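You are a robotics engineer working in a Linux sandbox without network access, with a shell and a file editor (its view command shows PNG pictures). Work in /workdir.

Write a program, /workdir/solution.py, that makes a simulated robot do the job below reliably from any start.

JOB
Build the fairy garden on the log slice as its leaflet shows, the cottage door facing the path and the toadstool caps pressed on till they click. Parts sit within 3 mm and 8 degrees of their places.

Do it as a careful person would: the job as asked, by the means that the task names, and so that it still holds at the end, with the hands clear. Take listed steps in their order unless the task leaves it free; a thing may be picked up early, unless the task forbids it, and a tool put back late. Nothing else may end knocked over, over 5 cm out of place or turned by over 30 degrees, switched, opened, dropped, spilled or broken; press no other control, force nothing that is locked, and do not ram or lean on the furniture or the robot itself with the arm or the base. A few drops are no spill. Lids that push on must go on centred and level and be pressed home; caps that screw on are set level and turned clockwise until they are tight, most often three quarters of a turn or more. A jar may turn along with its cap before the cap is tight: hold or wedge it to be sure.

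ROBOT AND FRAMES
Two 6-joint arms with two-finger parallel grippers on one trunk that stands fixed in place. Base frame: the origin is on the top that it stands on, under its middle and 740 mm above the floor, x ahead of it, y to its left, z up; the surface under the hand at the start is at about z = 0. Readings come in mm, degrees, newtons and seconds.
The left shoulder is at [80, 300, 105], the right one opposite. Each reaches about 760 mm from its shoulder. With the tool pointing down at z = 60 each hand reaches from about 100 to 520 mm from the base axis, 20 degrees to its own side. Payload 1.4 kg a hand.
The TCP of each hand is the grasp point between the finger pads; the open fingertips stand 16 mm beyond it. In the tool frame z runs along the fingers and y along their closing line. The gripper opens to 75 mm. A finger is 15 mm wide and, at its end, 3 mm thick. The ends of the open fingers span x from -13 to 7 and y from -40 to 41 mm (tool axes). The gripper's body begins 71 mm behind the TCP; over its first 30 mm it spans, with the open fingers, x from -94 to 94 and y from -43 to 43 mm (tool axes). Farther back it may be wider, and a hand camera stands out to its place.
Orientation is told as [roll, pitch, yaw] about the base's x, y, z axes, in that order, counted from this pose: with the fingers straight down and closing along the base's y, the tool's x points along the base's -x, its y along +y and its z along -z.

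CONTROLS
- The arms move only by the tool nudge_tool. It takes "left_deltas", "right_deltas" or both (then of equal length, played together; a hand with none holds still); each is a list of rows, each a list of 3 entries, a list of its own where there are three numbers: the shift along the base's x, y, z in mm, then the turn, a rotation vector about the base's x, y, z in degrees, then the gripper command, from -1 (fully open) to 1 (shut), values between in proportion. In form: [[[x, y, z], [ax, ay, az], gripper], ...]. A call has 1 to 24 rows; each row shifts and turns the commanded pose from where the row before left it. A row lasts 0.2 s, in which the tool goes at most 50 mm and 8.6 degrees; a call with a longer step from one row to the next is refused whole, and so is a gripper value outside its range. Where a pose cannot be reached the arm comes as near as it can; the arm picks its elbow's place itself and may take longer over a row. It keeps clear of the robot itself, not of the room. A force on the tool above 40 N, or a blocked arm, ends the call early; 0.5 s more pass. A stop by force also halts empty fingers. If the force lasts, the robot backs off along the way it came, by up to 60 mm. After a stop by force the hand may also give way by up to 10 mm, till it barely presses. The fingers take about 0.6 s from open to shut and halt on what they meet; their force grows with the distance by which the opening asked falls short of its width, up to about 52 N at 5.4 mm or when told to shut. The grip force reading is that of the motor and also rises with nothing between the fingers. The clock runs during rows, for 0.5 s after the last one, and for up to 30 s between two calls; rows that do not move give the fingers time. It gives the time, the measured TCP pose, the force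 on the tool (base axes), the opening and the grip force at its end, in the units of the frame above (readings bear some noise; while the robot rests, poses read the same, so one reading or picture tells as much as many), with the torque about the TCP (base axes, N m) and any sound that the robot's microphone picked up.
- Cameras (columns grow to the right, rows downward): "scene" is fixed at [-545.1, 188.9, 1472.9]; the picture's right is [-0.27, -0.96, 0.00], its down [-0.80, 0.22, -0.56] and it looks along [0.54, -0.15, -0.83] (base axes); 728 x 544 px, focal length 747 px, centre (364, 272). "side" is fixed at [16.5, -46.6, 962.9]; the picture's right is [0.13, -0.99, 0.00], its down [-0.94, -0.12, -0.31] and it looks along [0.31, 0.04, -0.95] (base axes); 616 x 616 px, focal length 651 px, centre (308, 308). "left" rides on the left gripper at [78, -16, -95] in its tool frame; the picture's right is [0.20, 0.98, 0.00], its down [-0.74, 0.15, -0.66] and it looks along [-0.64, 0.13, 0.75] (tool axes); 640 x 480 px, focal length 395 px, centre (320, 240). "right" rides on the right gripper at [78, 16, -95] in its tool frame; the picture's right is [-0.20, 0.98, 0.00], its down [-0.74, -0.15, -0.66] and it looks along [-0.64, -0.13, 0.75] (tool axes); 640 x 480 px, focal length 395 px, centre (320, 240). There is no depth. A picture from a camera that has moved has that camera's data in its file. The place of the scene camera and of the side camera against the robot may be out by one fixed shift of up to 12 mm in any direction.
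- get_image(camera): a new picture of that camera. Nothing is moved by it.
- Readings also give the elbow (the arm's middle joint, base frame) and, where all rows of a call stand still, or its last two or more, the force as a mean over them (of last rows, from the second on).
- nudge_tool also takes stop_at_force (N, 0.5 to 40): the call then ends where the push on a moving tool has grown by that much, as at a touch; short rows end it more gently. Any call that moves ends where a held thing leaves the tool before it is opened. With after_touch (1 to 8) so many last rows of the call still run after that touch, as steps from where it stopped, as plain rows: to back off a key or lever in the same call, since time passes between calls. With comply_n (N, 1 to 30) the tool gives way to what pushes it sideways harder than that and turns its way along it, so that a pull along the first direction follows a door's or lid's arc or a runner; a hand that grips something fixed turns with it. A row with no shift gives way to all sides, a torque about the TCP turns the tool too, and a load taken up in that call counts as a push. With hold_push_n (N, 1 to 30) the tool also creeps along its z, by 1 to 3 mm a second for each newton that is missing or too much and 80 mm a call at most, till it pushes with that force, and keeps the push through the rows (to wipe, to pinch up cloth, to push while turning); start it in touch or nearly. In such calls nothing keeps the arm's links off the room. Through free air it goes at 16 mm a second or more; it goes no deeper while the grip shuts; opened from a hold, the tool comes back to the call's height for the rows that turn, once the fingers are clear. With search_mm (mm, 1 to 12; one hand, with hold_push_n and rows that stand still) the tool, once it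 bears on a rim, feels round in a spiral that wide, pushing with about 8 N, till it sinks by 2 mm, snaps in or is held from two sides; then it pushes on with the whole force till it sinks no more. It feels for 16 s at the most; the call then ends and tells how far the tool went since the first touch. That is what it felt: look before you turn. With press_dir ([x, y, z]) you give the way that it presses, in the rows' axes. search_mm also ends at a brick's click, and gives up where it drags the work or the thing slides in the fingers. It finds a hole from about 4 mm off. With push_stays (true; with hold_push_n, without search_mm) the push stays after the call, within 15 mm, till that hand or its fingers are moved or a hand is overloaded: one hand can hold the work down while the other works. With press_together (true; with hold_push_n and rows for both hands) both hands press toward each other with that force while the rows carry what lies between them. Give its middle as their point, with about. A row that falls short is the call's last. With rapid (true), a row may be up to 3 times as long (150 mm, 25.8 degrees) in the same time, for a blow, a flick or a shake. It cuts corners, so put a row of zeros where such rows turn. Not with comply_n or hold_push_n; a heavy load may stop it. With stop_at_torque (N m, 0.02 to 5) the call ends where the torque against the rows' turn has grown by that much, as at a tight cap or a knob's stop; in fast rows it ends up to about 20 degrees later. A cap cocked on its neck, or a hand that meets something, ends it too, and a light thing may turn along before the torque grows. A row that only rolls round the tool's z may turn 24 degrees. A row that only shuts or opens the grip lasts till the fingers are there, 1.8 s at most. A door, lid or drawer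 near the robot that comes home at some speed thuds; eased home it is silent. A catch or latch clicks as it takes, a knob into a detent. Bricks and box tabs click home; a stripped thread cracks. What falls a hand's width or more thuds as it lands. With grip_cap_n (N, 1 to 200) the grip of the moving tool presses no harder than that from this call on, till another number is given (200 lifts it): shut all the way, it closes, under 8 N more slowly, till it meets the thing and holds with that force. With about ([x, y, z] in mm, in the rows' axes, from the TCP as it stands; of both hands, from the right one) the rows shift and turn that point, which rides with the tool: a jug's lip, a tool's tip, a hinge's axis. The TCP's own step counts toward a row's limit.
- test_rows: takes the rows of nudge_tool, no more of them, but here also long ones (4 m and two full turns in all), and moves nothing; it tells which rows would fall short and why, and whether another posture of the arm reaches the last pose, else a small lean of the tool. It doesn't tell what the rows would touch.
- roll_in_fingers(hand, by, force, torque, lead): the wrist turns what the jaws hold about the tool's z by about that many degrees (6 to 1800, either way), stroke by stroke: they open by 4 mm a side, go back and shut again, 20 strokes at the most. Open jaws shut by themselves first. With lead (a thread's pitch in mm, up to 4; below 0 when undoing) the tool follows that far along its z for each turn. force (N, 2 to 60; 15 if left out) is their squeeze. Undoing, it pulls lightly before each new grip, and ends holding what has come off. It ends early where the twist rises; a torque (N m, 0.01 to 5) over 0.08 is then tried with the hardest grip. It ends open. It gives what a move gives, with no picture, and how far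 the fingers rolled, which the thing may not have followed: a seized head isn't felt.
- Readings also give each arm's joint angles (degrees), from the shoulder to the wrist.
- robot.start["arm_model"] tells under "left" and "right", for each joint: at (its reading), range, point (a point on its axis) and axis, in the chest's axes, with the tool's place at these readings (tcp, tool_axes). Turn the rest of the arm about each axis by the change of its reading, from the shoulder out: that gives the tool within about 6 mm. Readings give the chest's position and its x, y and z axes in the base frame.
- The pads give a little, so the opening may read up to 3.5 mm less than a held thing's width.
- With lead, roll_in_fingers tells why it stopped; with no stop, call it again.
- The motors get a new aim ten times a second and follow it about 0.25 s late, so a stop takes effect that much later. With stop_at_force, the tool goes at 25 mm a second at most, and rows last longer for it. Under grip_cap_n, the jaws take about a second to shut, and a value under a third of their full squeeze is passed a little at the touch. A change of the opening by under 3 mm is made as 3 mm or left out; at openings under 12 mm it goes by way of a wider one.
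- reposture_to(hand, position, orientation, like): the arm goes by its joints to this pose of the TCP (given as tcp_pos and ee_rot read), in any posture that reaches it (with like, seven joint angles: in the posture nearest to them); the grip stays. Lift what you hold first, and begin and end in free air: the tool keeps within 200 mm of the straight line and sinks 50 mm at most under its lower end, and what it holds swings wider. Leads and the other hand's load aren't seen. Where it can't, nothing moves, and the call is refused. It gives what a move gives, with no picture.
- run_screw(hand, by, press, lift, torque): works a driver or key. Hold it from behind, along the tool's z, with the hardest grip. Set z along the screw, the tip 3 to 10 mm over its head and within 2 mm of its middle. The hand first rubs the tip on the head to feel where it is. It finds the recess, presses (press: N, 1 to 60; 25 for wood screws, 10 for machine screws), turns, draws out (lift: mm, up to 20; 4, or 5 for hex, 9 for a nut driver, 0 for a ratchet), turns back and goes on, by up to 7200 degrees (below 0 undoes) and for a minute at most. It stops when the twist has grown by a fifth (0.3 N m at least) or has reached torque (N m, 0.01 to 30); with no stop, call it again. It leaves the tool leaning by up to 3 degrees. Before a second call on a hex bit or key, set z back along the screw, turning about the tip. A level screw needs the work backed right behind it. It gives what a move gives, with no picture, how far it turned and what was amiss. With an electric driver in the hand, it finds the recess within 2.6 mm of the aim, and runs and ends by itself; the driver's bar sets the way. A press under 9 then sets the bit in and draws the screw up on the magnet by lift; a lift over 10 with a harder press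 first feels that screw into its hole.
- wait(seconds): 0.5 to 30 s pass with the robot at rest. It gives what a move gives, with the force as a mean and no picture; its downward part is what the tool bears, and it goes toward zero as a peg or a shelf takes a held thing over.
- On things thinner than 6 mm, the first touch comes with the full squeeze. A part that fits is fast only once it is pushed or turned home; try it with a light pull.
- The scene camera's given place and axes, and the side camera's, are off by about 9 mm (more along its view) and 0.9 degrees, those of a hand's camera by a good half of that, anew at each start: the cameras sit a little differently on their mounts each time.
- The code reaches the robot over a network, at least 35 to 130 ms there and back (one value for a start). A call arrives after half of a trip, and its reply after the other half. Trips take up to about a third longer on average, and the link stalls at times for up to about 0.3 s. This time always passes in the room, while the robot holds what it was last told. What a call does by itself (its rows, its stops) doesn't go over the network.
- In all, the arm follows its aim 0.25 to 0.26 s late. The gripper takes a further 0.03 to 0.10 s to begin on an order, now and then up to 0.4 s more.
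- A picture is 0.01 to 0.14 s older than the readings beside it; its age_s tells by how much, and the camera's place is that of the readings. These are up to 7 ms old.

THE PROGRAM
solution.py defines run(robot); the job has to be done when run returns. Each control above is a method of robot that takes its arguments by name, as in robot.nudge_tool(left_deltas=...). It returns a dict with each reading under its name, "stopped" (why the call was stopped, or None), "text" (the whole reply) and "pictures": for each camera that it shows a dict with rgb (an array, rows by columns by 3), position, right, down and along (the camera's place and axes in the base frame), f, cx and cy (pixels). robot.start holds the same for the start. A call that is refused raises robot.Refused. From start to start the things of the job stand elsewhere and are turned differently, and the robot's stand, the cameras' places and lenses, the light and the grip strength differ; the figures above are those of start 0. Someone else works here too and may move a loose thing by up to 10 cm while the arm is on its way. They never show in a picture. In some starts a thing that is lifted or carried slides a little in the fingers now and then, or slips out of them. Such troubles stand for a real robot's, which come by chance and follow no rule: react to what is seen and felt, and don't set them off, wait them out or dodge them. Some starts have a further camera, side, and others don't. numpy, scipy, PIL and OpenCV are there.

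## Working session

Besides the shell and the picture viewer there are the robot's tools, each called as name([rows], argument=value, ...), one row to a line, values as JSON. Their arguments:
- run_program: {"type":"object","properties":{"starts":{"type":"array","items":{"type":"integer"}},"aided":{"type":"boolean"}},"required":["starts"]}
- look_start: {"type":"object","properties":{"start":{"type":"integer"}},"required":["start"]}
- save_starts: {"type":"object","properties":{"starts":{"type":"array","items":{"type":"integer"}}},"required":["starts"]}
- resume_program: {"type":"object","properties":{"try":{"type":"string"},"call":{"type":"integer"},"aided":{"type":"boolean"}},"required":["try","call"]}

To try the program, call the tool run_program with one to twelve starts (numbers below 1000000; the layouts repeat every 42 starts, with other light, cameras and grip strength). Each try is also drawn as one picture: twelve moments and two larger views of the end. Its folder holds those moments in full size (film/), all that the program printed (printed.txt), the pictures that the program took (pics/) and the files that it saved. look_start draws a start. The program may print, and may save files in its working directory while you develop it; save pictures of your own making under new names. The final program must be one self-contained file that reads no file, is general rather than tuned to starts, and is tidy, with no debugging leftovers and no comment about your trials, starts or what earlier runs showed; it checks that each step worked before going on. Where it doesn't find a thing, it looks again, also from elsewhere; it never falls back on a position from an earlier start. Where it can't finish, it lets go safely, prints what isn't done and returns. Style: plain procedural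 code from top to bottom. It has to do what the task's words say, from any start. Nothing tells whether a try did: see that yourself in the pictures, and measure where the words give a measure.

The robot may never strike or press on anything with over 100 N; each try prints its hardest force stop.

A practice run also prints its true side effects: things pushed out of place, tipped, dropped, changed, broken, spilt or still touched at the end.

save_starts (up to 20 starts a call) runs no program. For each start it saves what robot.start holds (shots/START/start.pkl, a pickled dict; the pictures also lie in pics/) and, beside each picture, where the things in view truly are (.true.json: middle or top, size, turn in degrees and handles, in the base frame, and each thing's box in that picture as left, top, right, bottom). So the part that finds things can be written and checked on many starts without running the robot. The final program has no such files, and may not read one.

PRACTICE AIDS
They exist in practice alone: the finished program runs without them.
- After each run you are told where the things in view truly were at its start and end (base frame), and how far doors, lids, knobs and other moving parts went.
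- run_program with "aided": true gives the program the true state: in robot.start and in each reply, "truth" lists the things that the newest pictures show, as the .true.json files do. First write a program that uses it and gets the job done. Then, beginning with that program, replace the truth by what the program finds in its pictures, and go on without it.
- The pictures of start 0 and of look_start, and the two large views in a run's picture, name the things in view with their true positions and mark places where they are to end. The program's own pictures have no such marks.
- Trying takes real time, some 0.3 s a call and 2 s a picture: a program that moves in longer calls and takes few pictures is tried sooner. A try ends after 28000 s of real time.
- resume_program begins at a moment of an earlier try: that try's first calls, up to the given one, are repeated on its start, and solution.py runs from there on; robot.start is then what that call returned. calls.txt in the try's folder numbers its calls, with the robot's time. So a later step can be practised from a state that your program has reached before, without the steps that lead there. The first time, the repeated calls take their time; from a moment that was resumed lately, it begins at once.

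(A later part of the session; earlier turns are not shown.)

View /workdir/v/endcheck.png

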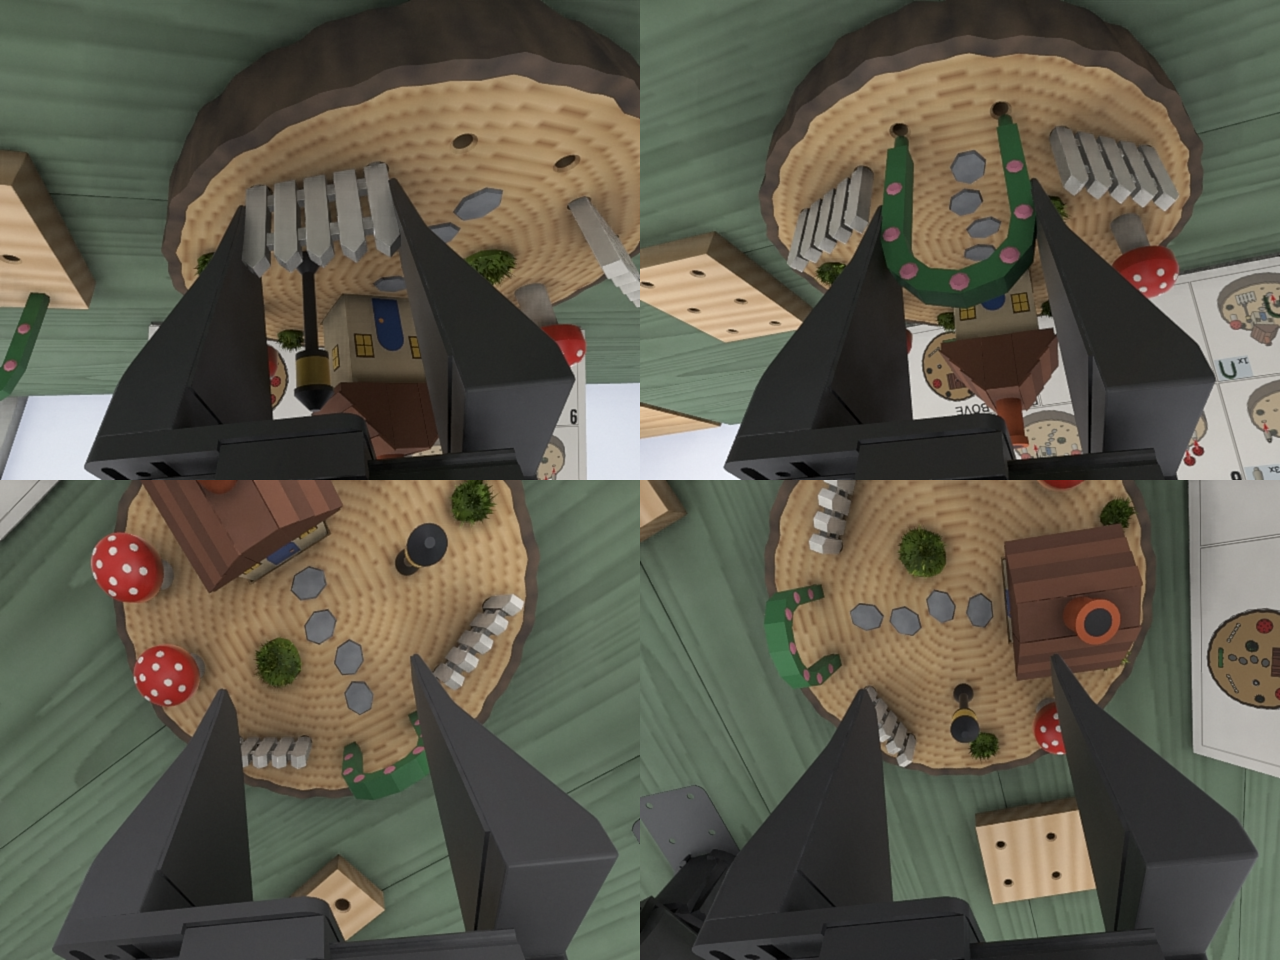

